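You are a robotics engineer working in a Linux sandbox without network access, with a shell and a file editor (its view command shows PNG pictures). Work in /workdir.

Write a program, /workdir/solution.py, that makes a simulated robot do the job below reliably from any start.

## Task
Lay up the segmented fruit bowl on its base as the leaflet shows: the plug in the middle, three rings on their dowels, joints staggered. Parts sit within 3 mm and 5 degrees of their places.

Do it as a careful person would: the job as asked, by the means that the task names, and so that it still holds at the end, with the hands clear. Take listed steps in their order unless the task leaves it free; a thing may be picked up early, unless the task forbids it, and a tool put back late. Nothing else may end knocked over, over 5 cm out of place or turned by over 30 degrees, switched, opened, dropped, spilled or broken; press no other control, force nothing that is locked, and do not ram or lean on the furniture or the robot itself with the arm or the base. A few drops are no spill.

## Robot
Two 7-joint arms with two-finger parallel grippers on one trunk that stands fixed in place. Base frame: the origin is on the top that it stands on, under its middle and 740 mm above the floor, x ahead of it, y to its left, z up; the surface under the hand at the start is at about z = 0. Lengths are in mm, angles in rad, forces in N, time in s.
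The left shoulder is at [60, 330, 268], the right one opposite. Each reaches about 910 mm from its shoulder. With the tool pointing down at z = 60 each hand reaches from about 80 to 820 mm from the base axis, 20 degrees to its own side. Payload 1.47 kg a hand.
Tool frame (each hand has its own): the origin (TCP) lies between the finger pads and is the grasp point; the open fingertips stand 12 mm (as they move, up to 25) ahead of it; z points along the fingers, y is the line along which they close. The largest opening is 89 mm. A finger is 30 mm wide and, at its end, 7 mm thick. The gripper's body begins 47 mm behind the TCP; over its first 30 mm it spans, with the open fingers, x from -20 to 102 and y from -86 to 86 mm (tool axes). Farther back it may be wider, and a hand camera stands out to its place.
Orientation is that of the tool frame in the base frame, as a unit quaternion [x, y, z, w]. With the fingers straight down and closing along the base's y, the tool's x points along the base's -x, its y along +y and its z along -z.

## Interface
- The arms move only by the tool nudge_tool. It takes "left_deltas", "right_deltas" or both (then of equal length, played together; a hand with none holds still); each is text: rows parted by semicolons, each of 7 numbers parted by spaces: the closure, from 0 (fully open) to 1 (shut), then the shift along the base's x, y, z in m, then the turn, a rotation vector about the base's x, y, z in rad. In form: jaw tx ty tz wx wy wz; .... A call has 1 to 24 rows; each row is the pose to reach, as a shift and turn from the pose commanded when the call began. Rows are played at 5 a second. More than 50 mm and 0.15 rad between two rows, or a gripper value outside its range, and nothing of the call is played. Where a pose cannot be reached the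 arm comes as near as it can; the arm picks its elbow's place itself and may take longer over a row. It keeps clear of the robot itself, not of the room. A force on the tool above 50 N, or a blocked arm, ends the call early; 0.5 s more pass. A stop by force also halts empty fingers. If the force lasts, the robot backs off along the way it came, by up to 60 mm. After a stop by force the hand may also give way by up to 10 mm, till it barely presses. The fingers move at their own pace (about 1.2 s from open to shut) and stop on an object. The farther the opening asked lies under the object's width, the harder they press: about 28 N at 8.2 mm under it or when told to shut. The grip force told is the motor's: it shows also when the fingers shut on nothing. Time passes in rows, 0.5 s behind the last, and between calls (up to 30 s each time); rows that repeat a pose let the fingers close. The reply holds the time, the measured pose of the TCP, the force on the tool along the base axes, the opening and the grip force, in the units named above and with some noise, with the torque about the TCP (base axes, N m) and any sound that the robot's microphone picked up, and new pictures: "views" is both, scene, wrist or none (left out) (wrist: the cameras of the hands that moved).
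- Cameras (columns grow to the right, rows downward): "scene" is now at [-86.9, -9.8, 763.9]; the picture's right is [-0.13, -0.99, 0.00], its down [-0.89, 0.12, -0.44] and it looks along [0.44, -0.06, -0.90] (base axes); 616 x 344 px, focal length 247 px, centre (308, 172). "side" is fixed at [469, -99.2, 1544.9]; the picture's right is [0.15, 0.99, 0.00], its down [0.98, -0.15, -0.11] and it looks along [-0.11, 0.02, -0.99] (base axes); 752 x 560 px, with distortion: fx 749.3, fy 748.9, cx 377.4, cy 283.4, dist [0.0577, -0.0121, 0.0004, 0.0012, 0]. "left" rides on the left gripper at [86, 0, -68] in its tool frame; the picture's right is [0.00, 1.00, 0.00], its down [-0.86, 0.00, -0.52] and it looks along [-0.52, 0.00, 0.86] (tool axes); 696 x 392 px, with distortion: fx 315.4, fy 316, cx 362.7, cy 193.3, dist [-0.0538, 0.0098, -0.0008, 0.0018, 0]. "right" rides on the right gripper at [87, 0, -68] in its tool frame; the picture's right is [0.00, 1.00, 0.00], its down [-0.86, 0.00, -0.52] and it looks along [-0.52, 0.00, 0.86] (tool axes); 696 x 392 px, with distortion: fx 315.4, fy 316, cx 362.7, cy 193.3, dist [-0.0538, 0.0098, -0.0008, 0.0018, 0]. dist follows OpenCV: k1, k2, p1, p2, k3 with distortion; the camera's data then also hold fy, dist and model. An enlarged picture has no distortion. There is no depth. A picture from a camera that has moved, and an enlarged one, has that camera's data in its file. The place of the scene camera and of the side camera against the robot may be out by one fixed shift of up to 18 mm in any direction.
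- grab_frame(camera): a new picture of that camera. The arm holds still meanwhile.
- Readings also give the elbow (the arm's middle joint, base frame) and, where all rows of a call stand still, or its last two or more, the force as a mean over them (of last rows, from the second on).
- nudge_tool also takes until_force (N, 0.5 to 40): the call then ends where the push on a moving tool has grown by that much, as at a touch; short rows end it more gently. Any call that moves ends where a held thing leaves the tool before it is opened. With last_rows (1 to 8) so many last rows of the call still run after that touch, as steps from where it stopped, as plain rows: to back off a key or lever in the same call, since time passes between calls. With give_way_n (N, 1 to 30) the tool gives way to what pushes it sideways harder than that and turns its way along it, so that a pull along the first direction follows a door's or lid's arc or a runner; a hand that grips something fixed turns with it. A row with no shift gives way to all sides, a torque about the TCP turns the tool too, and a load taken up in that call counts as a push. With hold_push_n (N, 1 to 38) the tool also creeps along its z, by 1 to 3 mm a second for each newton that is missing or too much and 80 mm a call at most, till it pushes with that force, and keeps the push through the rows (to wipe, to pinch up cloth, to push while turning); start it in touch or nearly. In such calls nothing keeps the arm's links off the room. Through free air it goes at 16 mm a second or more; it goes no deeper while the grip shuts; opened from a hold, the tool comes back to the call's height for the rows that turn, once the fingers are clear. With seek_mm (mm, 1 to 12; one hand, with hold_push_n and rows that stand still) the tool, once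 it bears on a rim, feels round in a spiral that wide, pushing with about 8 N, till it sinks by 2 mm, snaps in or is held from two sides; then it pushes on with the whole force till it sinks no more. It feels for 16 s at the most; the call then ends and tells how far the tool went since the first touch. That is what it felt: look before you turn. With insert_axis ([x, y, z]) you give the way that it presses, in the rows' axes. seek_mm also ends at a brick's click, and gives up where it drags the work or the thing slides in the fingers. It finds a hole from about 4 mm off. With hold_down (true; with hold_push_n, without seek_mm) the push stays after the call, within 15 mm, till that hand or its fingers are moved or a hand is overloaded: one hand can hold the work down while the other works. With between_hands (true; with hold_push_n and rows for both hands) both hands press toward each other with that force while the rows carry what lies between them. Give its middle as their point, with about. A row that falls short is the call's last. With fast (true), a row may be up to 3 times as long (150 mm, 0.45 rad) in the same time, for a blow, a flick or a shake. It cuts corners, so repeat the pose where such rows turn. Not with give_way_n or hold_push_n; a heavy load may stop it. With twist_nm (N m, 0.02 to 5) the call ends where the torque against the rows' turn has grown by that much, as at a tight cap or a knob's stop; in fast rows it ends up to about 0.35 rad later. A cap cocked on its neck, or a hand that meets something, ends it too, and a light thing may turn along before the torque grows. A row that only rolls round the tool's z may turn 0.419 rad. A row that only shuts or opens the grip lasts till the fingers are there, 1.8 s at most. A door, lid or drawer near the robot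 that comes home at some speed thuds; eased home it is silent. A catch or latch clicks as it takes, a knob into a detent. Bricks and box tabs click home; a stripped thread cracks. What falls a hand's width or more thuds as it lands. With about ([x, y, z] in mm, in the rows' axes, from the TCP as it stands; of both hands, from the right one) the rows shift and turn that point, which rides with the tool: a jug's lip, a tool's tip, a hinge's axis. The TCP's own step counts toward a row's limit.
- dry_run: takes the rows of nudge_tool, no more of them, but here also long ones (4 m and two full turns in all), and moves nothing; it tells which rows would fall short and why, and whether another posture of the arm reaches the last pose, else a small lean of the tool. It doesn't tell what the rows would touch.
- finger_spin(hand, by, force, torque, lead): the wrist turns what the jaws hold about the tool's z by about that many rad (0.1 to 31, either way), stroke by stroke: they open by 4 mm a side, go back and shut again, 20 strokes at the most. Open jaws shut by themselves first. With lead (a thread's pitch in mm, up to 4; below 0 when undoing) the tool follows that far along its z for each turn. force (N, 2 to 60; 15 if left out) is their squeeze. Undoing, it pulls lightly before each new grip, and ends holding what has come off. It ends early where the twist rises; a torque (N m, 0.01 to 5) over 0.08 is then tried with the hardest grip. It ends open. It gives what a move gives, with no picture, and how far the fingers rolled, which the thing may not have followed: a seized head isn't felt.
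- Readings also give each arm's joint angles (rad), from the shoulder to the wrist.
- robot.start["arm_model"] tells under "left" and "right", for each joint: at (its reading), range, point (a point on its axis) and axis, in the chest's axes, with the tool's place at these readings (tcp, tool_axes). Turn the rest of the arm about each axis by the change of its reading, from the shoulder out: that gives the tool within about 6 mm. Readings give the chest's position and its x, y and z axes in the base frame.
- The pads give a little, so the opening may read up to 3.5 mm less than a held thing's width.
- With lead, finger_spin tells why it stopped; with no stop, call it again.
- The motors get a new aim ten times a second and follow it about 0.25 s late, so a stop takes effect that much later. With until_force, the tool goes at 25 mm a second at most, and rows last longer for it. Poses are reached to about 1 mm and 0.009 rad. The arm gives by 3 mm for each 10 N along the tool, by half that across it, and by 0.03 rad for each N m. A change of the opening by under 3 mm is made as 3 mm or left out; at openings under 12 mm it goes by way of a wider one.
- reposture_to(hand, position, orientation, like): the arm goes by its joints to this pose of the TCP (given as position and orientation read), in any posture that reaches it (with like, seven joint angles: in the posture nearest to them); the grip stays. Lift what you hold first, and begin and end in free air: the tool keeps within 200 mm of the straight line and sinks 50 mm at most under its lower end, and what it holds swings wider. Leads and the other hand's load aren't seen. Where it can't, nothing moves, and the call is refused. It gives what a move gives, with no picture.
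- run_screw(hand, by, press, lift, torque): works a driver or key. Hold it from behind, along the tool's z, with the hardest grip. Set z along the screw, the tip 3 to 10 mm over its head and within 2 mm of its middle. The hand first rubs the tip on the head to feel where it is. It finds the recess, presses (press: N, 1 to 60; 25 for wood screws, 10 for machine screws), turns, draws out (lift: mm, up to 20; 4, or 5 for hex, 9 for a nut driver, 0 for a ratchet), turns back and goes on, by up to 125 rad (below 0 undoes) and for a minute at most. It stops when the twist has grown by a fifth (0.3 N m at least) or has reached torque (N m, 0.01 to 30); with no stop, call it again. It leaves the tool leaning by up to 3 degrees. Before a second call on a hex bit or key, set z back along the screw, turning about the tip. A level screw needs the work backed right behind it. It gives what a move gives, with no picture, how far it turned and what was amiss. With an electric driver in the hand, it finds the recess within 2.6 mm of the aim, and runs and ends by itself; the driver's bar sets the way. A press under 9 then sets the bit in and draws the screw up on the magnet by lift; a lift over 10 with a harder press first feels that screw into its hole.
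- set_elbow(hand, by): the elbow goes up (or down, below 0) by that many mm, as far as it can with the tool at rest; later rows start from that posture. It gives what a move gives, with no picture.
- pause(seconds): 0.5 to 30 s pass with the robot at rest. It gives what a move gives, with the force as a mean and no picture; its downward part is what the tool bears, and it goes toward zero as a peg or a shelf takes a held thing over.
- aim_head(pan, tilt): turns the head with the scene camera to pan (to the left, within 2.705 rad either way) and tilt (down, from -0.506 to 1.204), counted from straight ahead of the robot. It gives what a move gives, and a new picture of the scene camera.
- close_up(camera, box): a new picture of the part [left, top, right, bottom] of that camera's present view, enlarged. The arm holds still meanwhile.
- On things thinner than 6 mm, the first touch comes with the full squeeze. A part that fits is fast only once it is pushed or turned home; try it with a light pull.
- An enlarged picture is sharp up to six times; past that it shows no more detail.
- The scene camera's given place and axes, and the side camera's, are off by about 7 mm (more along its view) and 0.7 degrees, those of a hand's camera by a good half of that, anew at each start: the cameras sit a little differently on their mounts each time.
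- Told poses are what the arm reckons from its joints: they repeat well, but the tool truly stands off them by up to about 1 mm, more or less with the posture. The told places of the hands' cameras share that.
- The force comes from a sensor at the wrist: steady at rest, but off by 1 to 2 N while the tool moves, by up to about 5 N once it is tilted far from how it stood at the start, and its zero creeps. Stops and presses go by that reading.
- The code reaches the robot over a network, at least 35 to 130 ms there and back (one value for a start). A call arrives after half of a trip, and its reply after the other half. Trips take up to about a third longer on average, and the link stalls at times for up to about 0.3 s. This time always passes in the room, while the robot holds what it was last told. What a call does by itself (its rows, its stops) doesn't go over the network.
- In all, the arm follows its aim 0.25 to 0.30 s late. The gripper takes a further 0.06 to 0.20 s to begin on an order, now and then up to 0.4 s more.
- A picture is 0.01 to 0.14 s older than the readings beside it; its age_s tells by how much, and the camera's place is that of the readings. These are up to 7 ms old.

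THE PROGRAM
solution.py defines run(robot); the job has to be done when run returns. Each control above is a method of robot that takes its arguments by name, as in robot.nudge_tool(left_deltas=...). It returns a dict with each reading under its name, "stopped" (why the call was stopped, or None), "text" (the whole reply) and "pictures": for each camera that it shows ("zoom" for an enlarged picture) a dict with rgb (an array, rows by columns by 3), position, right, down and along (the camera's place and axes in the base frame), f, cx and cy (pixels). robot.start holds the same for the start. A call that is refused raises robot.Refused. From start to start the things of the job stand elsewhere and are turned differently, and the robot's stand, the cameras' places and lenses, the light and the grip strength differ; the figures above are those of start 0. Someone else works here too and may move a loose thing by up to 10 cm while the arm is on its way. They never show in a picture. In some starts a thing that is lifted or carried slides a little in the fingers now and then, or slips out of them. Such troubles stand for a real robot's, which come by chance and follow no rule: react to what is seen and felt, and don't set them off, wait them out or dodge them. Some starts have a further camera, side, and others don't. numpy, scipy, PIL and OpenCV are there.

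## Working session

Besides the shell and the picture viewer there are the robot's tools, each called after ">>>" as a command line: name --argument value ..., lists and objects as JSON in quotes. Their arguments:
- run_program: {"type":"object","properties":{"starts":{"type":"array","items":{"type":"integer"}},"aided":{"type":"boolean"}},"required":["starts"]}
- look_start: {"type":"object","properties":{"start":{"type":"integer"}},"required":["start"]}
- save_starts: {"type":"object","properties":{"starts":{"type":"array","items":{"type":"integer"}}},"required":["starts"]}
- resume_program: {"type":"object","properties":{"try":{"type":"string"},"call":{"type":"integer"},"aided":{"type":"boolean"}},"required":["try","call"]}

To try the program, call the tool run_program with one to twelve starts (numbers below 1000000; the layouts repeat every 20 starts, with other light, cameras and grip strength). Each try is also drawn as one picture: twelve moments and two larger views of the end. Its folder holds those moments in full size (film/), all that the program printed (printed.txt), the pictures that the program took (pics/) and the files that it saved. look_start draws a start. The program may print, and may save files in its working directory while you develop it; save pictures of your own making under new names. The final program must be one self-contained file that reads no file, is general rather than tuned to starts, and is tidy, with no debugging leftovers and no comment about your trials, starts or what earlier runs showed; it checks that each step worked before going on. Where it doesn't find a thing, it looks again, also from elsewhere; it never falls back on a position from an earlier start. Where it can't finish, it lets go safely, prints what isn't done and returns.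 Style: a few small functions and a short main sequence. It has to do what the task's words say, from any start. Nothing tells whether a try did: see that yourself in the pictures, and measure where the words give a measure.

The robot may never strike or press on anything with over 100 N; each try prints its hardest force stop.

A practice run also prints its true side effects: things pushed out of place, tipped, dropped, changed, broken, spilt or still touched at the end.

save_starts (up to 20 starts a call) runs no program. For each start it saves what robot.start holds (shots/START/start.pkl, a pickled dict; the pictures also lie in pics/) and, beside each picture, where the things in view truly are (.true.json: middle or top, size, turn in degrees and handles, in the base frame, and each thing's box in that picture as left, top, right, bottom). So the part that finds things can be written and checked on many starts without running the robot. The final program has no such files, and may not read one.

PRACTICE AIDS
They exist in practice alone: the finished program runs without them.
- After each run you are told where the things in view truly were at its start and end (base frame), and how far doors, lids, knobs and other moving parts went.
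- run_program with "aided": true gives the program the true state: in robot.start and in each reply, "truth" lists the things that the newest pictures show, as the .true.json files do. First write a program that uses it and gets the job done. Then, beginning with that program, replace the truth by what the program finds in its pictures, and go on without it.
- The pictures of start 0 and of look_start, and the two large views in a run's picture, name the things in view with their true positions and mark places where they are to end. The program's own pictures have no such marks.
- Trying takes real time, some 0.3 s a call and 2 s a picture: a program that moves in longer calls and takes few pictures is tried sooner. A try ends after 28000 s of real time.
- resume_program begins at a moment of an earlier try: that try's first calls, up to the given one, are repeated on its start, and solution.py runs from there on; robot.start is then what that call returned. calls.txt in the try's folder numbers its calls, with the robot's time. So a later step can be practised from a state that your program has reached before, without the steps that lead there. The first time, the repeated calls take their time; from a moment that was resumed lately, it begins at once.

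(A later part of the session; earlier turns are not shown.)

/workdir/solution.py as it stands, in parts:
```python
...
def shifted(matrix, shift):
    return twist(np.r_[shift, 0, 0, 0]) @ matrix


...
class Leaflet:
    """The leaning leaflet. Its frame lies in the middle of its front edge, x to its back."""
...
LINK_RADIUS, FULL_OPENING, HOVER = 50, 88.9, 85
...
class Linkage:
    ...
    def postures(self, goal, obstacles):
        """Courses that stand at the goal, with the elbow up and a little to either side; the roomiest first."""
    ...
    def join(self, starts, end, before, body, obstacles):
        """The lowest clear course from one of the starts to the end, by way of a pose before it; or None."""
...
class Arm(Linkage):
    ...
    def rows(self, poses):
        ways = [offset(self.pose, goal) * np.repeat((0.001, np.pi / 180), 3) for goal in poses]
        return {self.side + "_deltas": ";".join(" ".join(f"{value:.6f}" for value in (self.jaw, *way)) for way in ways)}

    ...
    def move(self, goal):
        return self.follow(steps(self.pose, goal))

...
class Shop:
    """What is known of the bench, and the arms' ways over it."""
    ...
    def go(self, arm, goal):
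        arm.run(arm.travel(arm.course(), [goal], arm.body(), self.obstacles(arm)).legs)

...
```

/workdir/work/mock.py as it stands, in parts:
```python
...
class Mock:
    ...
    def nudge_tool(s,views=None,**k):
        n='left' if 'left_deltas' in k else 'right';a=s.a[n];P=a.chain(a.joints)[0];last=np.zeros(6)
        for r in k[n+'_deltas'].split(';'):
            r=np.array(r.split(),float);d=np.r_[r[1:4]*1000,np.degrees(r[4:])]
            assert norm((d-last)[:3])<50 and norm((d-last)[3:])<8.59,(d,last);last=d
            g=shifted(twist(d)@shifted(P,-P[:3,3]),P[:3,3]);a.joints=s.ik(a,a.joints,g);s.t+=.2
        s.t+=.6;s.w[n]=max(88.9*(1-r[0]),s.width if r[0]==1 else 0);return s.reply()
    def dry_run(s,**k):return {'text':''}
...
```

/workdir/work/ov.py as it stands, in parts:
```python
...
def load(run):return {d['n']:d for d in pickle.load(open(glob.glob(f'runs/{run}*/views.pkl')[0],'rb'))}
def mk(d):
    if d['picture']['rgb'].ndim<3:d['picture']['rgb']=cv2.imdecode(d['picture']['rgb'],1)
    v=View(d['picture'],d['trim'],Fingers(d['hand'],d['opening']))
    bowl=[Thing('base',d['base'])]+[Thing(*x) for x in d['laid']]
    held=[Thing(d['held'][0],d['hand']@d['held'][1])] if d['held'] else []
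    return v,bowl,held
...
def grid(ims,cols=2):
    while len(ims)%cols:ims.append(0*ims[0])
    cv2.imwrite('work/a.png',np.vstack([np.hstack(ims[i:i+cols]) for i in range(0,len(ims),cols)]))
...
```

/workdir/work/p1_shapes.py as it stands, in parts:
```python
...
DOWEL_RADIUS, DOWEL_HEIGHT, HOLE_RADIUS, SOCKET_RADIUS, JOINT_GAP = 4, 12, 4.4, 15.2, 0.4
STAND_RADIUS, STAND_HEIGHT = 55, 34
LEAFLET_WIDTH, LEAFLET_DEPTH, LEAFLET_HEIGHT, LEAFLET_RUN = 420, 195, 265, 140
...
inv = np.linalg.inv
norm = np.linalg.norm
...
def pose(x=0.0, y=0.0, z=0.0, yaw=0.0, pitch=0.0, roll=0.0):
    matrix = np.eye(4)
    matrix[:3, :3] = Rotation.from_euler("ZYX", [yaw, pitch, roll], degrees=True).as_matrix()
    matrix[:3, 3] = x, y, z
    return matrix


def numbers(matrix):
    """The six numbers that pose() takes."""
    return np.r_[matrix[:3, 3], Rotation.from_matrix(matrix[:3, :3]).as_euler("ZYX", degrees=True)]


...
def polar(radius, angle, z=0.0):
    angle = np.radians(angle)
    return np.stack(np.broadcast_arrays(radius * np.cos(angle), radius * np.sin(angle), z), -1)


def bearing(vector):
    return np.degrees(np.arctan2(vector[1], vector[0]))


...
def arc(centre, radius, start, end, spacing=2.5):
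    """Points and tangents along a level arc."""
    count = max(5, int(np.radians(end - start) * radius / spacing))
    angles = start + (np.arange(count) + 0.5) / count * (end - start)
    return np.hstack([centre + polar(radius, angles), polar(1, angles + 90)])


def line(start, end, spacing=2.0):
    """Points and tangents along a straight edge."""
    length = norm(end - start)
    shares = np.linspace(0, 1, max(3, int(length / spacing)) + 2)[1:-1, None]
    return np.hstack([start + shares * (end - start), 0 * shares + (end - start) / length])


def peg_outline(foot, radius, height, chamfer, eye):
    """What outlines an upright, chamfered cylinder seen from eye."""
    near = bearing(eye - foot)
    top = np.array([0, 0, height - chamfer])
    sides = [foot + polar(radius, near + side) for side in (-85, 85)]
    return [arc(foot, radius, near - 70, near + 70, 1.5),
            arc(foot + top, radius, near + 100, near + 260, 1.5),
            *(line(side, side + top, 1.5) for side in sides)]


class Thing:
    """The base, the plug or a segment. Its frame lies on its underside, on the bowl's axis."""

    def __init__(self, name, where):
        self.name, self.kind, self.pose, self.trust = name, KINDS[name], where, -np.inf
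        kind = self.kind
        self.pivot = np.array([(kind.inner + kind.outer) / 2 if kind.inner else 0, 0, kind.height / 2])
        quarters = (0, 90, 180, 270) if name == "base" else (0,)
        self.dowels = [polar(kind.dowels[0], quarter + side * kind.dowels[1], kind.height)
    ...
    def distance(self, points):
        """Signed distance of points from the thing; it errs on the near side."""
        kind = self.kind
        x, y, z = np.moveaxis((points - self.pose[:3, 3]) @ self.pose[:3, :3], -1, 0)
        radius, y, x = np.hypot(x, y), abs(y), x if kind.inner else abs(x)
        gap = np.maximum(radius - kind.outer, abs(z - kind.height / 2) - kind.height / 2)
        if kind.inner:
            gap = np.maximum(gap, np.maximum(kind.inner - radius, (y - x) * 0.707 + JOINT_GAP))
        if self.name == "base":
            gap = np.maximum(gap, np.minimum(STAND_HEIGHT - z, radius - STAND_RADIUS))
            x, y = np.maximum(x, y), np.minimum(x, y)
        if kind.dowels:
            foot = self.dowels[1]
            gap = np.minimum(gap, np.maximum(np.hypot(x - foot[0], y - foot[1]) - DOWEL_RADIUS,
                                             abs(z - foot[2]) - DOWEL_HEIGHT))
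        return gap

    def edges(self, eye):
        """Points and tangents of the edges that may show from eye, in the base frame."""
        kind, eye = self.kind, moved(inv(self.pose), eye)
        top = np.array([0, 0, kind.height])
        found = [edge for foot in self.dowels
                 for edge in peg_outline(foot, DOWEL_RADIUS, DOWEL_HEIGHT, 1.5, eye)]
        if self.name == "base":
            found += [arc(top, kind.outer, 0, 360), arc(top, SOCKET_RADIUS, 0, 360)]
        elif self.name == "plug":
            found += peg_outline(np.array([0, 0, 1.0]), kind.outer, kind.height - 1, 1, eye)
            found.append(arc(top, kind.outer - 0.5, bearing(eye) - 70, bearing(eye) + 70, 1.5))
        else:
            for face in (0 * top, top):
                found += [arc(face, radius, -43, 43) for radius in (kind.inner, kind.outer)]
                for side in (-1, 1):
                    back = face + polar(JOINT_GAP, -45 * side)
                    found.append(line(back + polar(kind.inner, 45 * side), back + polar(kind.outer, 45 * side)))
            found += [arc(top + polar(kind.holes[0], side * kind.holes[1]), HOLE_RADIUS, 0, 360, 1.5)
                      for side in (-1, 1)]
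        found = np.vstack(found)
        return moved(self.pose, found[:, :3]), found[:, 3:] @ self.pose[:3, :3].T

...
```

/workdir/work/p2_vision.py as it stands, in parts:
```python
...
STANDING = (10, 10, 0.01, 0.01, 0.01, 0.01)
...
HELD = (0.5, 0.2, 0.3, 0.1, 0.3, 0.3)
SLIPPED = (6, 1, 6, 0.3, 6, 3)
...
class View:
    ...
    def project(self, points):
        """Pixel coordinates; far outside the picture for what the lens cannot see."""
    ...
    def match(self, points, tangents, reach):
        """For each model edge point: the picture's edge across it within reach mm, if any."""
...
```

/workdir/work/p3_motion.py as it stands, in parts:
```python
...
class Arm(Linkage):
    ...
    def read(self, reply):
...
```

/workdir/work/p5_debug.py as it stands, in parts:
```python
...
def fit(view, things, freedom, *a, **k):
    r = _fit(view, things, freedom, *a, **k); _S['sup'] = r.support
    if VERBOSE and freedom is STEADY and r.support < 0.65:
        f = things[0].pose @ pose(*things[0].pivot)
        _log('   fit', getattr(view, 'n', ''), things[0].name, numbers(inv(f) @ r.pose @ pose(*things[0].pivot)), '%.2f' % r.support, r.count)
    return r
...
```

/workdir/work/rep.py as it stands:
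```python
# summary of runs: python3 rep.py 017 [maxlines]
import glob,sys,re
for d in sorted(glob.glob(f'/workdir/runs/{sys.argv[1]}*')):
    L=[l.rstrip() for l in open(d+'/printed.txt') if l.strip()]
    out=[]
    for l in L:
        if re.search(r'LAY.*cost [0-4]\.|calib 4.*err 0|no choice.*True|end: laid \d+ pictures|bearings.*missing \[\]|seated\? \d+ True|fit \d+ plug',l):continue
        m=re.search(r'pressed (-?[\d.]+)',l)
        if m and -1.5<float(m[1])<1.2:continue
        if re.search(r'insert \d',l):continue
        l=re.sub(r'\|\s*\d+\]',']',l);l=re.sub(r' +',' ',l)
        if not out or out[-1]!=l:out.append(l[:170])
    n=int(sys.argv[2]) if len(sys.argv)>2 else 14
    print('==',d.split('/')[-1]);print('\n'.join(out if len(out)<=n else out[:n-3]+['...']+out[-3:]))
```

```bash
cd /workdir; cat > work/x1.py <<'E'

np.set_printoptions(precision=1, suppress=True, linewidth=200)
def run(robot):
    s='left'
    def show(tag,r):
        t=[x for x in r.get('truth',{}).get('things',[]) if 'plug' in x['name']] if isinstance(r.get('truth'),dict) else [x for x in r.get('truth') or [] if 'plug' in x['name']]
        print(tag,r['time_s'],np.array(r[s+'_position']),np.array(r[s+'_ft_force']),np.array(r[s+'_ft_torque']).round(2).tolist(),r[s+'_grip_width'],r['stopped'],[(x['centre'],x['tilt'],x['foot_top_z']) for x in t])
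    def still(n,jaw=1,**k):return robot.nudge_tool(**{s+'_deltas':';'.join([f'{jaw} 0 0 0 0 0 0']*n)},views='wrist',**k)
    show('0',still(2))
    for f in (15,20,24):
        r=still(8,hold_push_n=f);show(f,r)
    print(r['text'][:300])
    show('after',still(3))
E
cat work/p1_shapes.py work/x1.py > solution.py
```

```text
(no output)
```

>>> resume_program --try "017_start0" --call 106 --aided true

```text
start 0: the program ran to its end; ended at 187 s after 5 calls; force stops 0; side effects: bowl plug is still touched; picture: runs/018_start0/film.png
truly, at the start (base frame, mm): yew plug middle [212.0, -213.0, 13.0], turned -13.0 degrees; small birch segment middle [213.0, 23.0, 16.0], turned -59.0 degrees; small birch segment middle [272.0, 319.0, 16.0], turned -22.0 degrees; small birch segment middle [211.0, -404.0, 16.0], turned 179.0 degrees; small birch segment middle [552.0, -357.0, 16.0], turned 79.0 degrees; medium walnut segment middle [204.0, 180.0, 16.0], turned -117.0 degrees; medium walnut segment middle [449.0, -62.0, 16.0], turned 172.0 degrees; medium walnut segment middle [426.0, -226.0, 16.0], turned 120.0 degrees; medium walnut segment middle [558.0, -482.0, 16.0], turned 168.0 degrees; large birch segment middle [587.0, 196.0, 10.0], turned -110.0 degrees; large birch segment middle [493.0, 383.0, 10.0], turned -88.0 degrees; large birch segment middle [52.0, -179.0, 10.0], turned 23.0 degrees; large birch segment middle [397.0, -442.0, 10.0], turned 177.0 degrees; bowl leaflet middle [629.0, -93.0, 133.0], turned -90.0 degrees
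truly, at the end (base frame, mm): yew plug middle [354.0, -96.0, 64.0], turned -15.0 degrees; small birch segment middle [213.0, 23.0, 16.0], turned -59.0 degrees; small birch segment middle [272.0, 319.0, 16.0], turned -22.0 degrees; small birch segment middle [211.0, -404.0, 16.0], turned 179.0 degrees; small birch segment middle [552.0, -357.0, 16.0], turned 79.0 degrees; medium walnut segment middle [204.0, 180.0, 16.0], turned -117.0 degrees; medium walnut segment middle [389.0, 156.0, 16.0], turned -90.0 degrees; medium walnut segment middle [308.0, -302.0, 16.0], turned 180.0 degrees; medium walnut segment middle [558.0, -482.0, 16.0], turned 168.0 degrees; large birch segment middle [587.0, 196.0, 10.0], turned -110.0 degrees; large birch segment middle [493.0, 383.0, 10.0], turned -88.0 degrees; large birch segment middle [52.0, -179.0, 10.0], turned 23.0 degrees; large birch segment middle [397.0, -442.0, 10.0], turned 177.0 degrees; bowl leaflet middle [629.0, -93.0, 133.0], turned -90.0 degrees
0 179.2 [352.4 -93.6  87.5] [0.2 0.  0.1] [-0.01, 0.03, 0.01] 29.9 None [([353.0, -94.0, 65.0], 0, [52.0, 77.0])]
15 181.5 [352.6 -94.2  87.2] [-2.9  4.2 14.1] [0.1, 0.04, 0.02] 29.9 None [([353.0, -94.0, 64.0], 1, [52.0, 77.0])]
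20 183.7 [353.2 -94.7  84.6] [-2.7  6.2 18.5] [0.03, 0.09, 0.03] 29.9 None [([353.0, -95.0, 64.0], 2, [51.0, 78.0])]
24 185.9 [354.6 -95.1  77.4] [-3.   6.2 23. ] [0.08, 0.06, 0.03] 29.7 None [([354.0, -95.0, 64.0], 3, [51.0, 78.0])]
time_s: 185.9
left_position: [354.6, -95.1, 77.4]
left_orientation: [1.0, -0.001, -0.008, 0.007]
left_ft_force: [-3.0, 6.2, 23.0]
left_mean force: [-2.54, 6.04, 20.28]
left_ft_torque: [0.08, 0.06, 0.03]
left_grip_width: 29.7
left_finger_force: 28.1
left_joint angles: [0.686, 0.374, 0.286, 2.039, -0.
after 187.1 [354.6 -95.3  77.4] [-2.6  5.7 22.8] [0.08, 0.07, 0.02] 29.7 None [([354.0, -96.0, 64.0], 3, [51.0, 78.0])]
```

```bash
cd /workdir; cat > work/t_plug.py <<'E'
exec(open('work/ov.py').read().split("if __name__")[0])
D=load('017_start0');ims=[]
for n,P in ((22,pose(210.6,-213.2,0)),(23,None),(25,None)):
    v,bowl,held=mk(D[n]);print(n,numbers(D[n]['hand']).round(1),held and numbers(inv(D[n]['hand'])@held[0].pose).round(1))
    im=v.picture['rgb'][200:330,300:430,::-1].astype(np.float32);im=(255*(im/255)**0.6).astype(np.uint8)
    ims.append(cv2.resize(im,None,fx=5,fy=5,interpolation=cv2.INTER_CUBIC))
grid(ims,3)
E
python3 work/t_plug.py
```

```text
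22 [ 2.108e+02 -2.125e+02  3.550e+01  1.800e+02 -3.000e-01  2.000e-01] []
23 [ 3.493e+02 -9.300e+01  1.293e+02 -1.795e+02 -3.000e-01 -0.000e+00] [-5.00e-01 -1.00e-01 -3.57e+01  1.80e+02 -3.00e-01  2.00e-01]
25 [ 3.526e+02 -9.390e+01  8.760e+01  1.798e+02 -1.400e+00  3.000e-01] [ 1.100e+00 -1.000e-01 -3.760e+01 -1.797e+02 -1.500e+00  3.000e-01]
```

View /workdir/work/a.png

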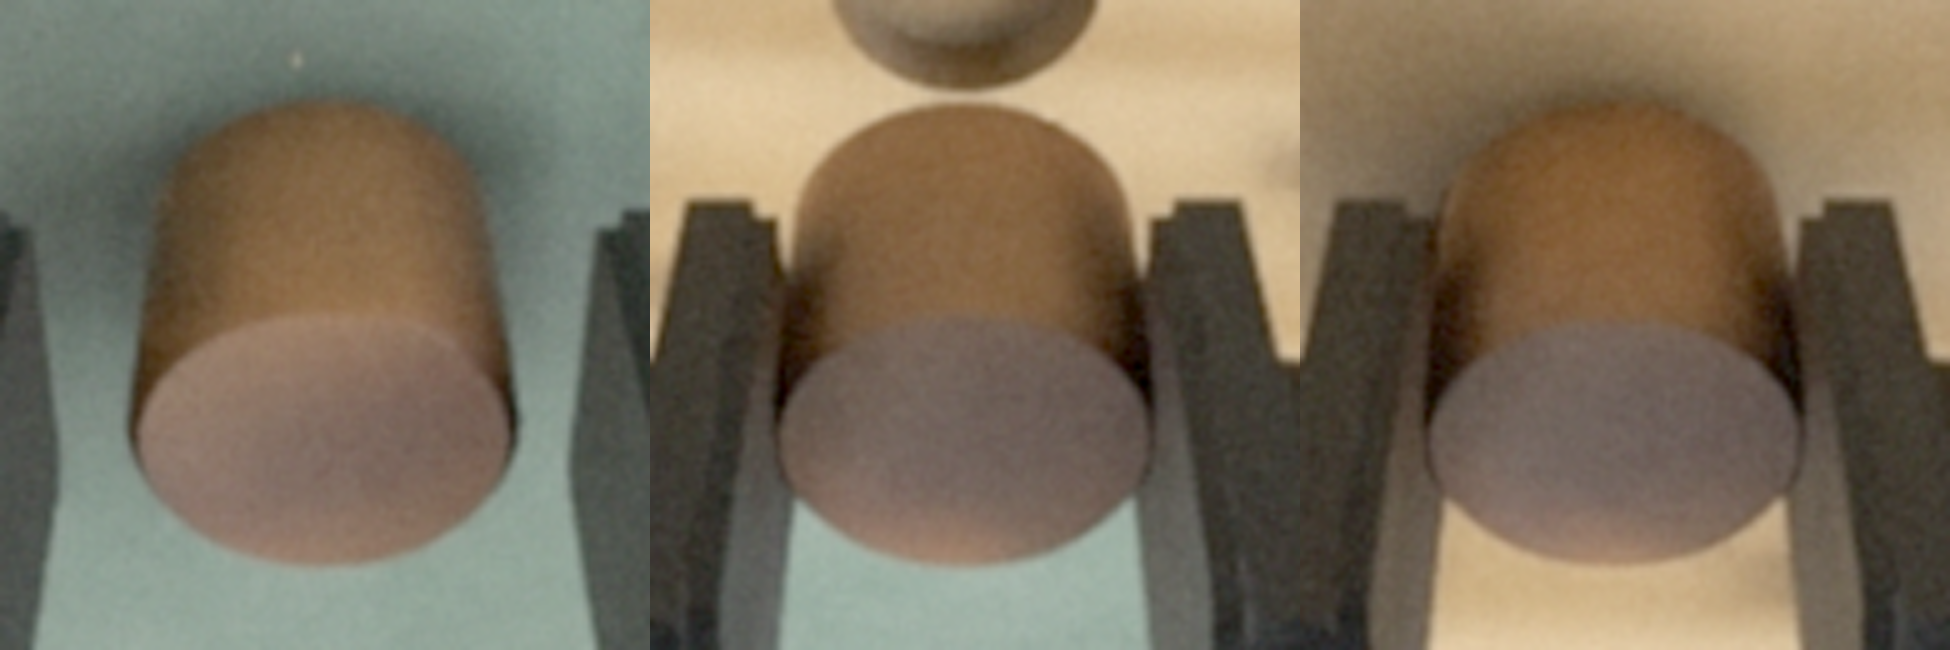

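```bash
cd /workdir; cat > work/t_plug.py <<'E'
exec(open('work/ov.py').read().split("if __name__")[0])
import re
np.set_printoptions(precision=2,suppress=True,linewidth=200)
ims=[];data=[]
for run in sorted(glob.glob('runs/017*')):
    D=load(run[5:]+'/../'+run[5:]) if 0 else {d['n']:d for d in pickle.load(open(run+'/views.pkl','rb'))}
    ns=[n for n in D if D[n]['held'] and D[n]['held'][0]=='plug' and not D[n-1]['held']]
    if not ns:continue
    n=ns[-1]-1;v,bowl,_=mk(D[n]);H=D[n]['hand']
    if abs(numbers(H)[4])>5:continue
    p=Thing('plug',pose(*(H@D[n+1]['held'][1])[:2,3]))
    f=fit(v,[p],STANDING,[],(2.5,1.5,1));p.pose=f.pose
    near=bearing(v.eye-p.pose[:3,3]);c=p.pose[:3,3]
    G={'foot':arc(c+(0,0,1),15,near-60,near+60,1.5),'topnear':arc(c+(0,0,25),14.5,near-60,near+60,1.5),'topfar':arc(c+(0,0,24),15,near+120,near+240,1.5),
       'sideL':line(c+polar(15,near-81,3),c+polar(15,near-81,22)),'sideR':line(c+polar(15,near+81,3),c+polar(15,near+81,22)),
       'topL':arc(c+(0,0,25),14.5,near-100,near-70,1),'topR':arc(c+(0,0,25),14.5,near+70,near+100,1)}
    o=[]
    for k,g in G.items():
        t,ac,fo,sp=v.match(g[:,:3],g[:,3:],1.5);s=v.project(g[:,:3]);mid=v.project(c+(0,0,25 if 'top' in k else 0))
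        if 'side' in k: mid=v.project(g[:,:3]*(0,0,1)+c)
        out=np.sign(((s-mid)*ac).sum(1));o.append('%s %.2f(%d%%)'%(k,np.median((((t-s)*ac).sum(1)*out)[fo]) if fo.any() else 9,100*fo.mean()))
    print(run[5:],'%.2f'%f.support,c[:2],' '.join(o))
    if len(ims)<3:ims.append(show(v,[([p],(0,255,0))],(300,200,430,330),5))
grid(ims,3)
E
python3 work/t_plug.py
```

```text
017_start0 0.57 [ 211.69 -213.5 ] foot -0.09(100%) topnear -0.53(100%) topfar -1.01(100%) sideL -1.05(100%) sideR -0.08(100%) topL -0.48(100%) topR 0.10(100%)
017_start1 0.54 [221.02 -82.42] foot -0.07(100%) topnear -0.94(100%) topfar -1.03(100%) sideL 0.12(100%) sideR -0.46(100%) topL -1.26(100%) topR -0.21(100%)
017_start11 0.55 [444.82 220.86] foot -0.04(100%) topnear -0.88(100%) topfar -1.13(100%) sideL -0.24(100%) sideR 0.15(100%) topL -1.98(100%) topR 0.24(100%)
017_start12 0.62 [ 204.67 -130.33] foot -0.02(100%) topnear -1.62(100%) topfar -0.43(100%) sideL 0.31(100%) sideR 0.08(100%) topL -1.66(100%) topR -1.84(100%)
017_start2 0.54 [158.72 148.86] foot -0.06(100%) topnear -1.32(100%) topfar -0.92(100%) sideL -0.22(100%) sideR -0.04(100%) topL 0.07(100%) topR 0.43(100%)
017_start3 0.53 [270.93 115.67] foot -0.14(100%) topnear -1.53(100%) topfar -0.92(100%) sideL -0.09(100%) sideR 0.00(100%) topL 0.25(100%) topR 0.23(100%)
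017_start4 0.59 [193.34 126.18] foot 0.03(100%) topnear -0.70(100%) topfar -1.10(100%) sideL -0.38(100%) sideR -0.49(100%) topL 0.22(100%) topR -0.06(100%)
017_start5 0.62 [176.38 149.99] foot -0.14(100%) topnear -1.56(100%) topfar -0.57(100%) sideL -0.27(100%) sideR -0.10(100%) topL 0.52(100%) topR 0.45(100%)
017_start8 0.63 [364.23 202.01] foot -0.11(100%) topnear -0.55(100%) topfar -0.69(100%) sideL 0.03(100%) sideR -0.56(100%) topL -1.70(100%) topR -0.29(100%)
017_start9 0.59 [168.94  96.99] foot -0.03(100%) topnear -1.19(100%) topfar -0.45(100%) sideL -0.15(100%) sideR 0.15(100%) topL 0.43(100%) topR 0.03(100%)
```

View /workdir/work/a.png

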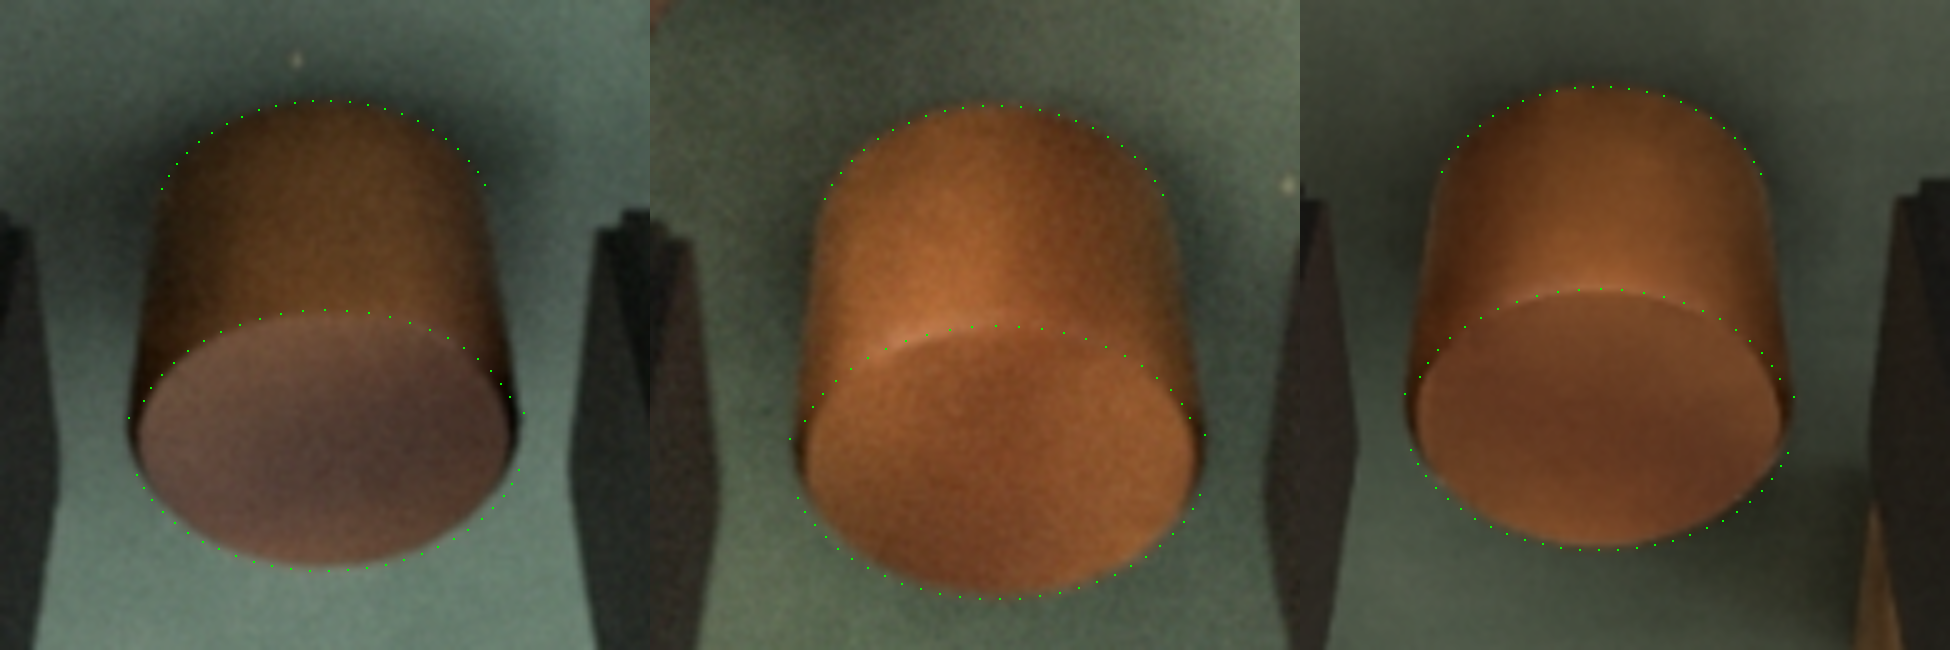

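```bash
cd /workdir; python3 - <<'E'
s=open('work/p1_shapes.py').read()
old=s[s.index('def peg_outline'):s.index('class Thing')]
new='''def peg_outline(foot, radius, height, eye):
    """The sides of an upright cylinder, as seen from eye."""
    near, half = bearing(eye - foot), np.degrees(np.arccos(min(1, radius / norm((eye - foot)[:2])))) - 3
    return [line(side, side + (0, 0, height), 1.5) for side in foot + polar(radius, (near - half, near + half))]


def dowel_outline(foot, eye):
    near, height = bearing(eye - foot), DOWEL_HEIGHT - 1.5
    return [arc(foot, DOWEL_RADIUS, near - 70, near + 70, 1.5), *peg_outline(foot, DOWEL_RADIUS, height, eye),
            arc(foot + (0, 0, height), DOWEL_RADIUS, near + 100, near + 260, 1.5)]


'''
s=s.replace(old,new)
s=s.replace('''        found = [edge for foot in self.dowels
                 for edge in peg_outline(foot, DOWEL_RADIUS, DOWEL_HEIGHT, 1.5, eye)]
''','''        found = [edge for foot in self.dowels for edge in dowel_outline(foot, eye)]
''')
s=s.replace('''            found += peg_outline(np.array([0, 0, 1.0]), kind.outer, kind.height - 1, 1, eye)
            found.append(arc(top, kind.outer - 0.5, bearing(eye) - 70, bearing(eye) + 70, 1.5))
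''','''            found += [arc(face, PLUG_FACE, 0, 360, 1.5) for face in (0 * top, top)]
            found += peg_outline(np.array([0, 0, 2.0]), kind.outer, kind.height - 4, eye)
''')
s=s.replace("STAND_RADIUS, STAND_HEIGHT = 55, 34","STAND_RADIUS, STAND_HEIGHT, PLUG_FACE = 55, 34, 14")
s=s.replace('''        if self.name == "base":
            gap = np.maximum(gap, np.minimum(STAND''','''        if self.name == "plug":
            gap = np.maximum(gap, 0.9 * (radius - PLUG_FACE) + 0.45 * (abs(z - kind.height / 2) - kind.height / 2))
        if self.name == "base":
            gap = np.maximum(gap, np.minimum(STAND''')
open('work/p1_shapes.py','w').write(s)
E
cat > work/t_plug.py <<'E'
exec(open('work/ov.py').read().split("if __name__")[0])
np.set_printoptions(precision=1,suppress=True,linewidth=200)
ims=[]
for run in sorted(glob.glob('runs/017*')):
    D={d['n']:d for d in pickle.load(open(run+'/views.pkl','rb'))}
    ns=[n for n in D if D[n]['held'] and D[n]['held'][0]=='plug' and not D[n-1]['held']]
    if not ns:continue
    n=ns[-1]-1;v,bowl,_=mk(D[n]);H=D[n]['hand'];o=[]
    for PLUG_FACE in (13.9,14.0,14.15):
        p=Thing('plug',pose(*(H@D[n+1]['held'][1])[:2,3]))
        f=fit(v,[p],STANDING,[],(2.5,1.5,1));p.pose=f.pose
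        g=fit(v,[p],(6,6,6,.01,.01,.01),[],(1.5,1,1,.8))
        v2,bowl,_=mk(D[n+1]);q=Thing('plug',D[n+1]['hand']@inv(H)@p.pose);pads=D[n+1]['hand']@pose(z=-16)
        h=fit(v2,[q],SLIPPED,bowl,(2.5,1.5,1,.8),pads);k=fit(v2,[q],HELD,bowl,(1.2,1,.8),pads)
        o.append('%.2f z%.1f | %.2f %.2f %s'%(f.support,g.pose[2,3],k.support,h.support,numbers(inv(pads)@h.pose@inv(q.pose)@pads)[[0,2,4]]))
    print(run[5:],f.count,h.count,'  ||  '.join(o))
    if len(ims)<3:q.pose=h.pose;ims.append(show(v2,[([q],(0,255,0))],(300,200,430,330),4))
grid(ims,3)
E
python3 work/t_plug.py
```

```text
017_start0 104 90 0.83 z-0.9 | 0.65 0.98 [ 1.9 -1.7  0.4]  ||  0.78 z-1.2 | 0.55 0.97 [ 2.3 -2.1  0.5]  ||  0.64 z-1.6 | 0.46 0.98 [ 2.7 -2.6  0.8]
017_start1 104 104 0.84 z-0.5 | 0.85 0.92 [ 0.7 -0.9  0.9]  ||  0.76 z-0.9 | 0.81 0.88 [ 1.  -1.3  1.1]  ||  0.64 z-1.3 | 0.60 0.87 [ 1.4 -1.8  1.4]
017_start11 103 86 0.97 z-0.5 | 0.80 0.94 [ 0.8 -1.2  1. ]  ||  0.94 z-0.8 | 0.76 0.96 [ 1.1 -1.6  1.2]  ||  0.72 z-1.2 | 0.63 0.97 [ 1.5 -2.1  1.4]
017_start12 103 88 0.91 z0.2 | 0.84 0.97 [-0.5 -0.5  1.2]  ||  0.83 z-0.1 | 0.75 0.97 [-0.1 -0.8  1.4]  ||  0.77 z-0.5 | 0.73 0.94 [ 0.5 -1.4  1.6]
017_start2 104 104 0.85 z-0.5 | 0.85 0.99 [ 1.  -0.9  0.2]  ||  0.82 z-0.8 | 0.81 0.99 [ 1.3 -1.2  0.4]  ||  0.62 z-1.2 | 0.70 1.00 [ 1.7 -1.7  0.8]
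017_start3 104 104 0.84 z-0.3 | 0.83 0.97 [ 0.3 -0.6  0.7]  ||  0.83 z-0.6 | 0.74 0.98 [ 0.5 -0.9  1. ]  ||  0.60 z-0.9 | 0.64 0.94 [ 0.9 -1.4  1.3]
017_start4 104 87 0.92 z-0.7 | 0.74 0.95 [ 0.9 -1.2  0.6]  ||  0.92 z-1.1 | 0.69 0.95 [ 1.2 -1.5  0.8]  ||  0.74 z-1.5 | 0.67 0.97 [ 1.6 -2.1  1. ]
017_start5 103 90 0.91 z-0.2 | 0.87 0.99 [ 0.2 -1.1  0.5]  ||  0.85 z-0.5 | 0.78 0.99 [ 0.6 -1.5  0.6]  ||  0.79 z-0.9 | 0.66 0.99 [ 1.1 -2.1  0.9]
017_start8 103 89 0.96 z-0.3 | 0.90 0.98 [ 1.2 -0.6  0.8]  ||  0.92 z-0.6 | 0.79 0.95 [ 1.6 -0.9  1. ]  ||  0.82 z-1.0 | 0.60 0.90 [ 2.  -1.4  1.2]
017_start9 103 89 0.91 z-0.1 | 0.72 1.00 [-0.  -0.5  0.3]  ||  0.92 z-0.4 | 0.71 1.00 [ 0.3 -0.9  0.5]  ||  0.78 z-0.8 | 0.67 0.99 [ 0.7 -1.4  0.7]
```

```bash
cd /workdir; python3 work/rep.py 017_start5 40 | cut -c1-150; python3 work/rep.py 013 12 | cut -c1-150 | tail -3; grep -h LOST runs/*/printed.txt | cut -c1-200
```

```text
== 017_start5
[ 71] between 12 True 0.59 [ 0.6 0.3 -0. ]
[ 89] insert None [351. 106. 56.] [ 4.5 0.3 2.9 0.1 0.6 -0.2] [-2.5 1.3 0.6] w 29.6
[ 91] held 16 plug [-2.5 -0.1 2.8 -0.2 1.8 0. ] 0.92 74
[ 110] pressed -2.5
[ 110] seated? 19 False 0.50
[ 132] LOST [390.6 -87.2 149.6 -91.7 0.1 0.2] 0.0 after 2.0 s (129.5, array([390.9, -87.8, 73. ]))
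a small part slipped out of the right hand
[ 133] note 22 11 missing ['small']
[ 138] note 23 11 missing ['small']
[ 143] note 24 11 missing ['small']
[ 146] note 25 11 missing ['small']
[ 150] note 26 11 missing ['small']
[ 154] note 27 11 missing ['small']
[ 158] note 28 11 missing ['small']
[ 164] note 29 11 missing ['small']
[ 167] note 30 11 missing ['small']
[ 170] note 31 11 missing ['small']
[ 174] note 32 11 missing ['small']
[ 183] note 33 11 missing ['small']
[ 188] note 34 11 missing ['small']
[ 191] note 35 11 missing ['small']
[ 197] note 36 11 missing ['small']
[ 200] note 37 11 missing ['small']
[ 205] note 38 11 missing ['small']
[ 210] note 39 11 missing ['small']
[ 217] note 40 11 missing ['small']
[ 222] note 41 11 missing ['small']
[ 225] note 42 11 missing ['small']
[ 236] note 43 11 missing ['small']
[ 252] held 45 small [-1.5 1.6 -3.6 1.7 0.2 0.1] 0.94 185
[ 272] note 49 10 missing ['small']
[ 307] FETCH small [ 96. -184.] left phi 21 lean 30 w 8 open 22 pull 0 cost 10.0 3.6s
[ 319] note 55 9 missing ['small']
[ 354] note 57 9 missing ['small']
[ 365] LOST [ 240.1 -165.2 150.4 -45.4 -0.1 -0.1] 4.8 after 1.6 s (363.2, array([ 240.4, -164.8, 72.7]))
a small part slipped out of the left hand
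[ 372] note 59 8 missing ['small']
...
[ 469] note 79 8 missing ['small']
Not done: no small part was found within reach
[ 473] end: laid 3 picks 6 []
[ 529] fit 65 base [ 0.9 -0.9 -1.2 -0.5 0.2 -0.2] 0.72 952
[ 533] held 66 large [ 0.1 0.1 0.1 0.1 -0. -0. ] 0.80 165
[ 533] fit 66 base [ 0.9 -0.9 -0.8 -0.9 0.2 -0.1] 0.72 825
[ 462| 397]    LOST stopped (right hand): the held thing left the tool; the commanded pose is now the measured one [ 351.5 -125.7  208.2  125.5   -2.3   -2.2] 0.0
[ 132| 183]    LOST [390.6 -87.2 149.6 -91.7   0.1   0.2] 0.0 after 2.0 s (129.5, array([390.9, -87.8,  73. ]))
[ 365| 390]    LOST [ 240.1 -165.2  150.4  -45.4   -0.1   -0.1] 4.8 after 1.6 s (363.2, array([ 240.4, -164.8,   72.7]))
```

```bash
cd /workdir; sed -i 's/STAND_RADIUS, STAND_HEIGHT, PLUG_FACE = 55, 34, 14$/STAND_RADIUS, STAND_HEIGHT, PLUG_FACE = 55, 34, 13.8/' work/p1_shapes.py; cat > work/pv.py <<'E'
# plain views: python3 work/pv.py run cols n...
exec(open('work/ov.py').read().split("if __name__")[0])
D=load(sys.argv[1]);ims=[mk(D[int(n)])[0].picture['rgb'][...,::-1].copy() for n in sys.argv[3:]]
grid(ims,int(sys.argv[2]))
E
python3 work/pv.py 017_start5 2 21 22 58 59
```

```text
(no output)
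```

View /workdir/work/a.png

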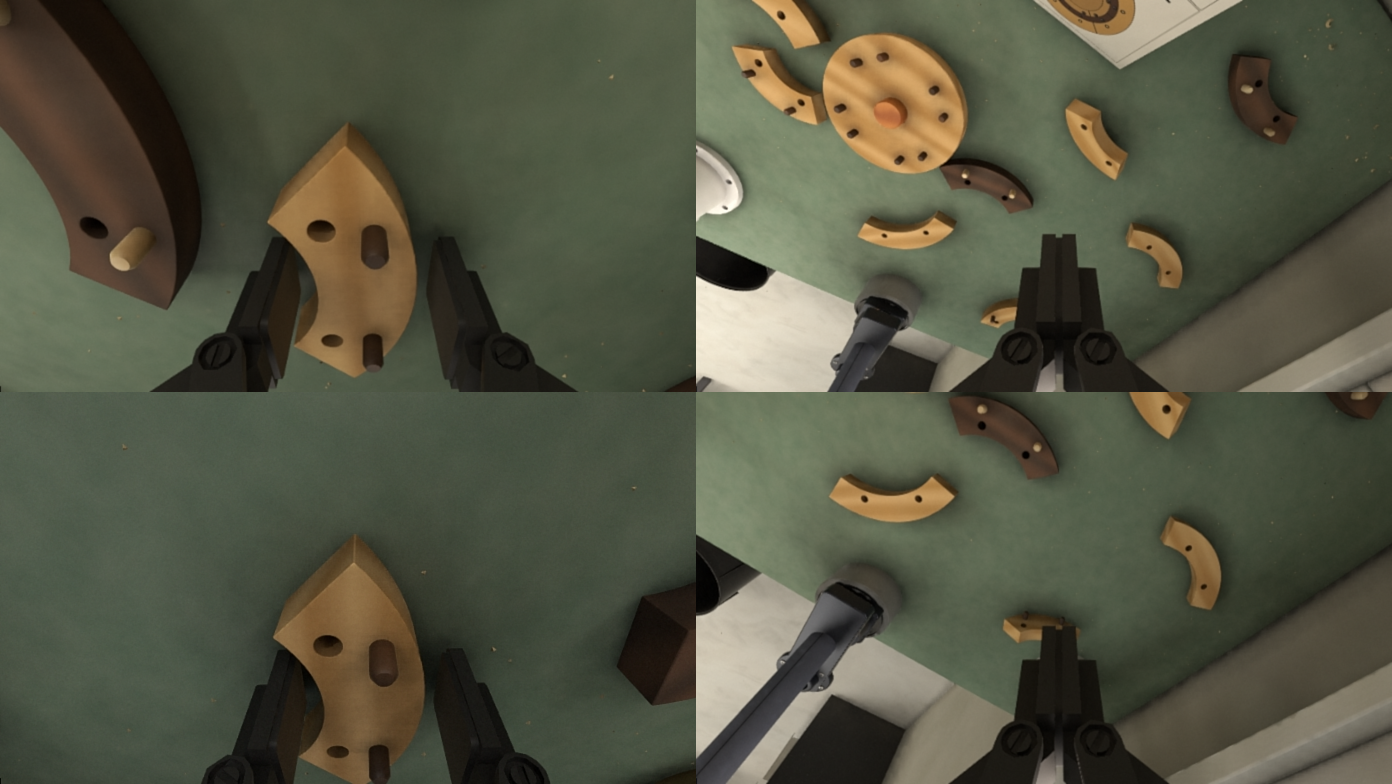

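```bash
cd /workdir; tail -3 runs/017_start5/calls.txt; grep -c . runs/017_start12/calls.txt; grep -n "grab_frame" runs/017_start5/calls.txt | sed -n '21,23p;58,60p' | tr '\n' ' '; python3 work/rep.py 017_start12 8 | cut -c1-160; cat work/common.py; python3 - <<'E'
import pickle
s=pickle.load(open('/workdir/shots/5/start.pkl','rb'));print(list(s.keys()))
E
```

```text
288 468.6 s reposture_to
289 468.7 s grab_frame
290 473.1 s reposture_to
524
76:76 125.0 s grab_frame 82:82 133.5 s grab_frame 85:85 137.8 s grab_frame 226:226 358.7 s grab_frame 233:233 371.7 s grab_frame 235:235 374.8 s grab_frame == 017_start12
[ 74] FETCH large [ 185. -317.] right phi 13 lean 45 w 33 open 47 pull 0 cost 7.5 4.1s
a large part is not where it was
[ 102] between 16 True 0.63 [ 0.5 0.1 -0. ]
[ 133] pressed -1.6
[ 136] FETCH large [ 186. -316.] right phi 13 lean 45 w 33 open 47 pull 0 cost 7.0 3.7s
...
the robot is in its own way
Not done: the small parts could not be laid
[ 895] end: laid 1 picks 52 []
import pickle,json,time,sys,glob
BASES={s:(350,107) for s in range(20)}
BASES.update({0:(350,-93),3:(350,-93),1:(350,-193),17:(350,-193),4:(300,56.5),9:(350,7),12:(300,-142.6)})
def truth(s):
    th={}
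    for f in glob.glob(f'/workdir/shots/{s}/pics/*.true.json'):
        for t in json.load(open(f))['things']: th[(t['name'],tuple(t['centre']))]=t
    out=[];leaf=None
    for t in th.values():
        k=t['name'].split()[0];k={'yew':'plug'}.get(k,k)
        if k=='bowl':leaf=Leaflet(pose(*t['centre'][:2],0,t['yaw']+90)@pose(-92))
        if k not in KINDS:continue
        K=KINDS[k];out.append(Thing(k,pose(*t['centre'][:2],0,t['yaw'])@pose(-(K.outer+K.inner*.7071)/2 if K.inner else 0)))
    return out,leaf
COL={'plug':(0,120,255),'small':(80,200,255),'medium':(30,60,110),'large':(150,200,220),'base':(100,160,200)}
def px(p,k=0.34): 
    p=np.atleast_2d(p);return np.c_[(800-p[:,1])*k,(800-p[:,0])*k].astype(np.int32)
def outline(t):
    K=t.kind
    a=np.linspace(-45,45,12) if K.inner else np.linspace(0,360,30)
    o=np.vstack([polar(K.outer,a),polar(K.inner,a[::-1])]) if K.inner else polar(K.outer,a)
    return moved(t.pose,o)
def draw(things,leaf,title='',k=0.34):
    im=np.full((int(900*k),int(1600*k),3),(70,100,60),np.uint8)
    for t in things: cv2.fillPoly(im,[px(outline(t),k)],COL[t.name])
    if leaf is not None: cv2.fillConvexPoly(im,cv2.convexHull(px(leaf.hull(),k)),(230,230,230))
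    for c,r in (((0,0),48),((60,330),63),((60,-330),63)): cv2.circle(im,tuple(map(int,px(np.array(c),k)[0])),int(r*k),(255,255,255),-1)
    for c in ((60,330),(60,-330)):
        for r in (200,725):cv2.circle(im,tuple(map(int,px(np.array(c),k)[0])),int(r*k),(120,140,120),1)
    cv2.putText(im,title,(3,18),0,0.6,(255,255,255),1)
    return im
['stopped', 'text', 'time_s', 'left_position', 'left_orientation', 'left_ft_force', 'left_ft_torque', 'left_grip_width', 'left_finger_force', 'left_joint angles', 'left_elbow', 'right_position', 'right_orientation', 'right_ft_force', 'right_ft_torque', 'right_grip_width', 'right_finger_force', 'right_joint angles', 'right_elbow', 'chest position', 'chest axes', 'head pan, tilt', 'pictures', 'arm_model']
```

```bash
cd /workdir; cat > work/h.py <<'E'

import pickle as _pk
np.set_printoptions(precision=1, suppress=True, linewidth=200)
def restore(robot, run, n):
    start,_=_pk.load(open(f'/workdir/runs/{run}/moves.pkl','rb'))
    robot.start.setdefault('arm_model',start['arm_model'])
    shop=Shop(robot);D=_pk.load(open(f'/workdir/runs/{run}/views.pkl','rb'));d=D[n-1]
    shop.base.pose=d['base'];shop.laid=[Thing(*x) for x in d['laid']];shop.leaflet=Leaflet(d['leaflet'],428)
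    for arm in shop.arms:arm.trim=[e for e in D if e['side']==arm.side][-1]['trim'];arm.jaw=float(np.clip(1-arm.opening/FULL_OPENING,0,1))
    return shop,D
E
cat > work/x2.py <<'E'
def run(robot):
    shop,D=restore(robot,'017_start5',79);L,R=shop.arms
    def dry(arm,*goals):
        return robot.dry_run(**arm.rows(list(goals)))['text']
    print(numbers(L.pose),numbers(R.pose))
    for r in (260,150):
        g=pose(*R.foot+(r,0,28),180);print(r,dry(R,shifted(g,(0,0,200)),g)[:600])
    out=[];rng=np.random.default_rng(0)
    for i in range(260):
        b=rng.uniform(-20,110);g=pose(*R.foot+polar(rng.uniform(110,230),b,rng.choice([28,28,100])),b+rng.choice([0,0,45,-45,90,-90,180]),rng.choice([0,0,15,30,45,55]))
        if not R.postures(g,[shop.base]):continue
        far=pose(*R.foot+polar(330,b,250),*numbers(g)[3:])
        out.append((g,dry(R,far,g@pose(z=85),g)))
    _pk.dump(out,open('dry.pkl','wb'))
    # hands meeting
    P=np.array([330,-60,260.])
    A=pose(*P+(0,0,25),-90,-45)@pose(z=10);B=pose(*P+(0,0,-25),90,-45)@pose(z=10)
    print(numbers(A),A[:3,2],B[:3,2])
    shop.go(L,A);print('L at',numbers(L.pose),L.joints)
    shop.go(R,B@pose(z=220));print('R at',numbers(R.pose),R.joints)
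    print(dry(R,*[B@pose(z=z) for z in range(200,-1,-10)])[:700])
    R.move(B@pose(z=60));print(numbers(R.pose),numbers(B@pose(z=60)))
    robot.aim_head(pan=0,tilt=0.95)
E
cat work/p[1-4]*.py work/h.py work/x2.py > solution.py
```

```text
(no output)
```

>>> resume_program --try "017_start5" --call 290

```text
start 5: the program ran to its end; ended at 486 s after 64 calls; force stops 0; side effects: none; picture: runs/019_start5/film.png
truly, at the start (base frame, mm): yew plug middle [175.0, 150.0, 13.0], turned 171.0 degrees; small birch segment middle [279.0, 242.0, 16.0], turned 161.0 degrees; small birch segment middle [351.0, 449.0, 16.0], turned 26.0 degrees; small birch segment middle [93.0, -189.0, 16.0], turned 54.0 degrees; small birch segment middle [386.0, -86.0, 16.0], turned -2.0 degrees; medium walnut segment middle [214.0, 441.0, 16.0], turned 140.0 degrees; medium walnut segment middle [440.0, 251.0, 16.0], turned -176.0 degrees; medium walnut segment middle [307.0, -28.0, 16.0], turned 8.0 degrees; medium walnut segment middle [596.0, -234.0, 16.0], turned 166.0 degrees; large birch segment middle [362.0, 287.0, 10.0], turned -1.0 degrees; large birch segment middle [482.0, 447.0, 10.0], turned 169.0 degrees; large birch segment middle [162.0, 33.0, 10.0], turned -139.0 degrees; large birch segment middle [350.0, -309.0, 10.0], turned -18.0 degrees; bowl leaflet middle [619.0, 136.0, 133.0], turned -90.0 degrees
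truly, at the end (base frame, mm): yew plug middle [350.0, 107.0, 54.0], turned -22.0 degrees; small birch segment middle [350.0, 51.0, 68.0], turned -90.0 degrees; small birch segment middle [294.0, 107.0, 68.0], turned 180.0 degrees; small birch segment middle [141.0, -221.0, 24.0], turned 120.0 degrees; small birch segment middle [448.0, -104.0, 19.0], turned 161.0 degrees; medium walnut segment middle [214.0, 441.0, 16.0], turned 140.0 degrees; medium walnut segment middle [440.0, 251.0, 16.0], turned -176.0 degrees; medium walnut segment middle [307.0, -28.0, 16.0], turned 8.0 degrees; medium walnut segment middle [596.0, -234.0, 16.0], turned 166.0 degrees; large birch segment middle [362.0, 287.0, 10.0], turned -1.0 degrees; large birch segment middle [482.0, 447.0, 10.0], turned 169.0 degrees; large birch segment middle [162.0, 33.0, 10.0], turned -139.0 degrees; large birch segment middle [350.0, -309.0, 10.0], turned -18.0 degrees; bowl leaflet middle [619.0, 136.0, 133.0], turned -90.0 degrees
[ 469.7  506.8  319.9 -156.9    0.1   -0.1] [ 469.8 -294.1  320.1 -174.8    0.1    0. ]
260 every row is in reach
150 right hand would fall short: row 2 (row 2: joint 2, 4 at its end (1 is at the shoulder); short by 55.0 mm and 0.0 rad; another posture of the arm reaches the last pose)
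[330.  -52.9 292.1 -90.  -45.   -0. ] [-0.   0.7  0.7] [-0.  -0.7  0.7]
L at [329.3 -52.5 292.5 -90.3 -44.7   0.3] [ 0.4 -0.4  0.3  2.4  1.1  0.8  1.6]
R at [ 330.1 -222.6  397.2   90.   -45.    -0.1] [-0.8 -0.7  0.3  2.3  0.9  2.   1.1]
every row is in reach
[ 330.4 -110.   284.6   90.1  -45.    -0.1] [ 330.  -109.5  284.5   90.   -45.     0. ]
```

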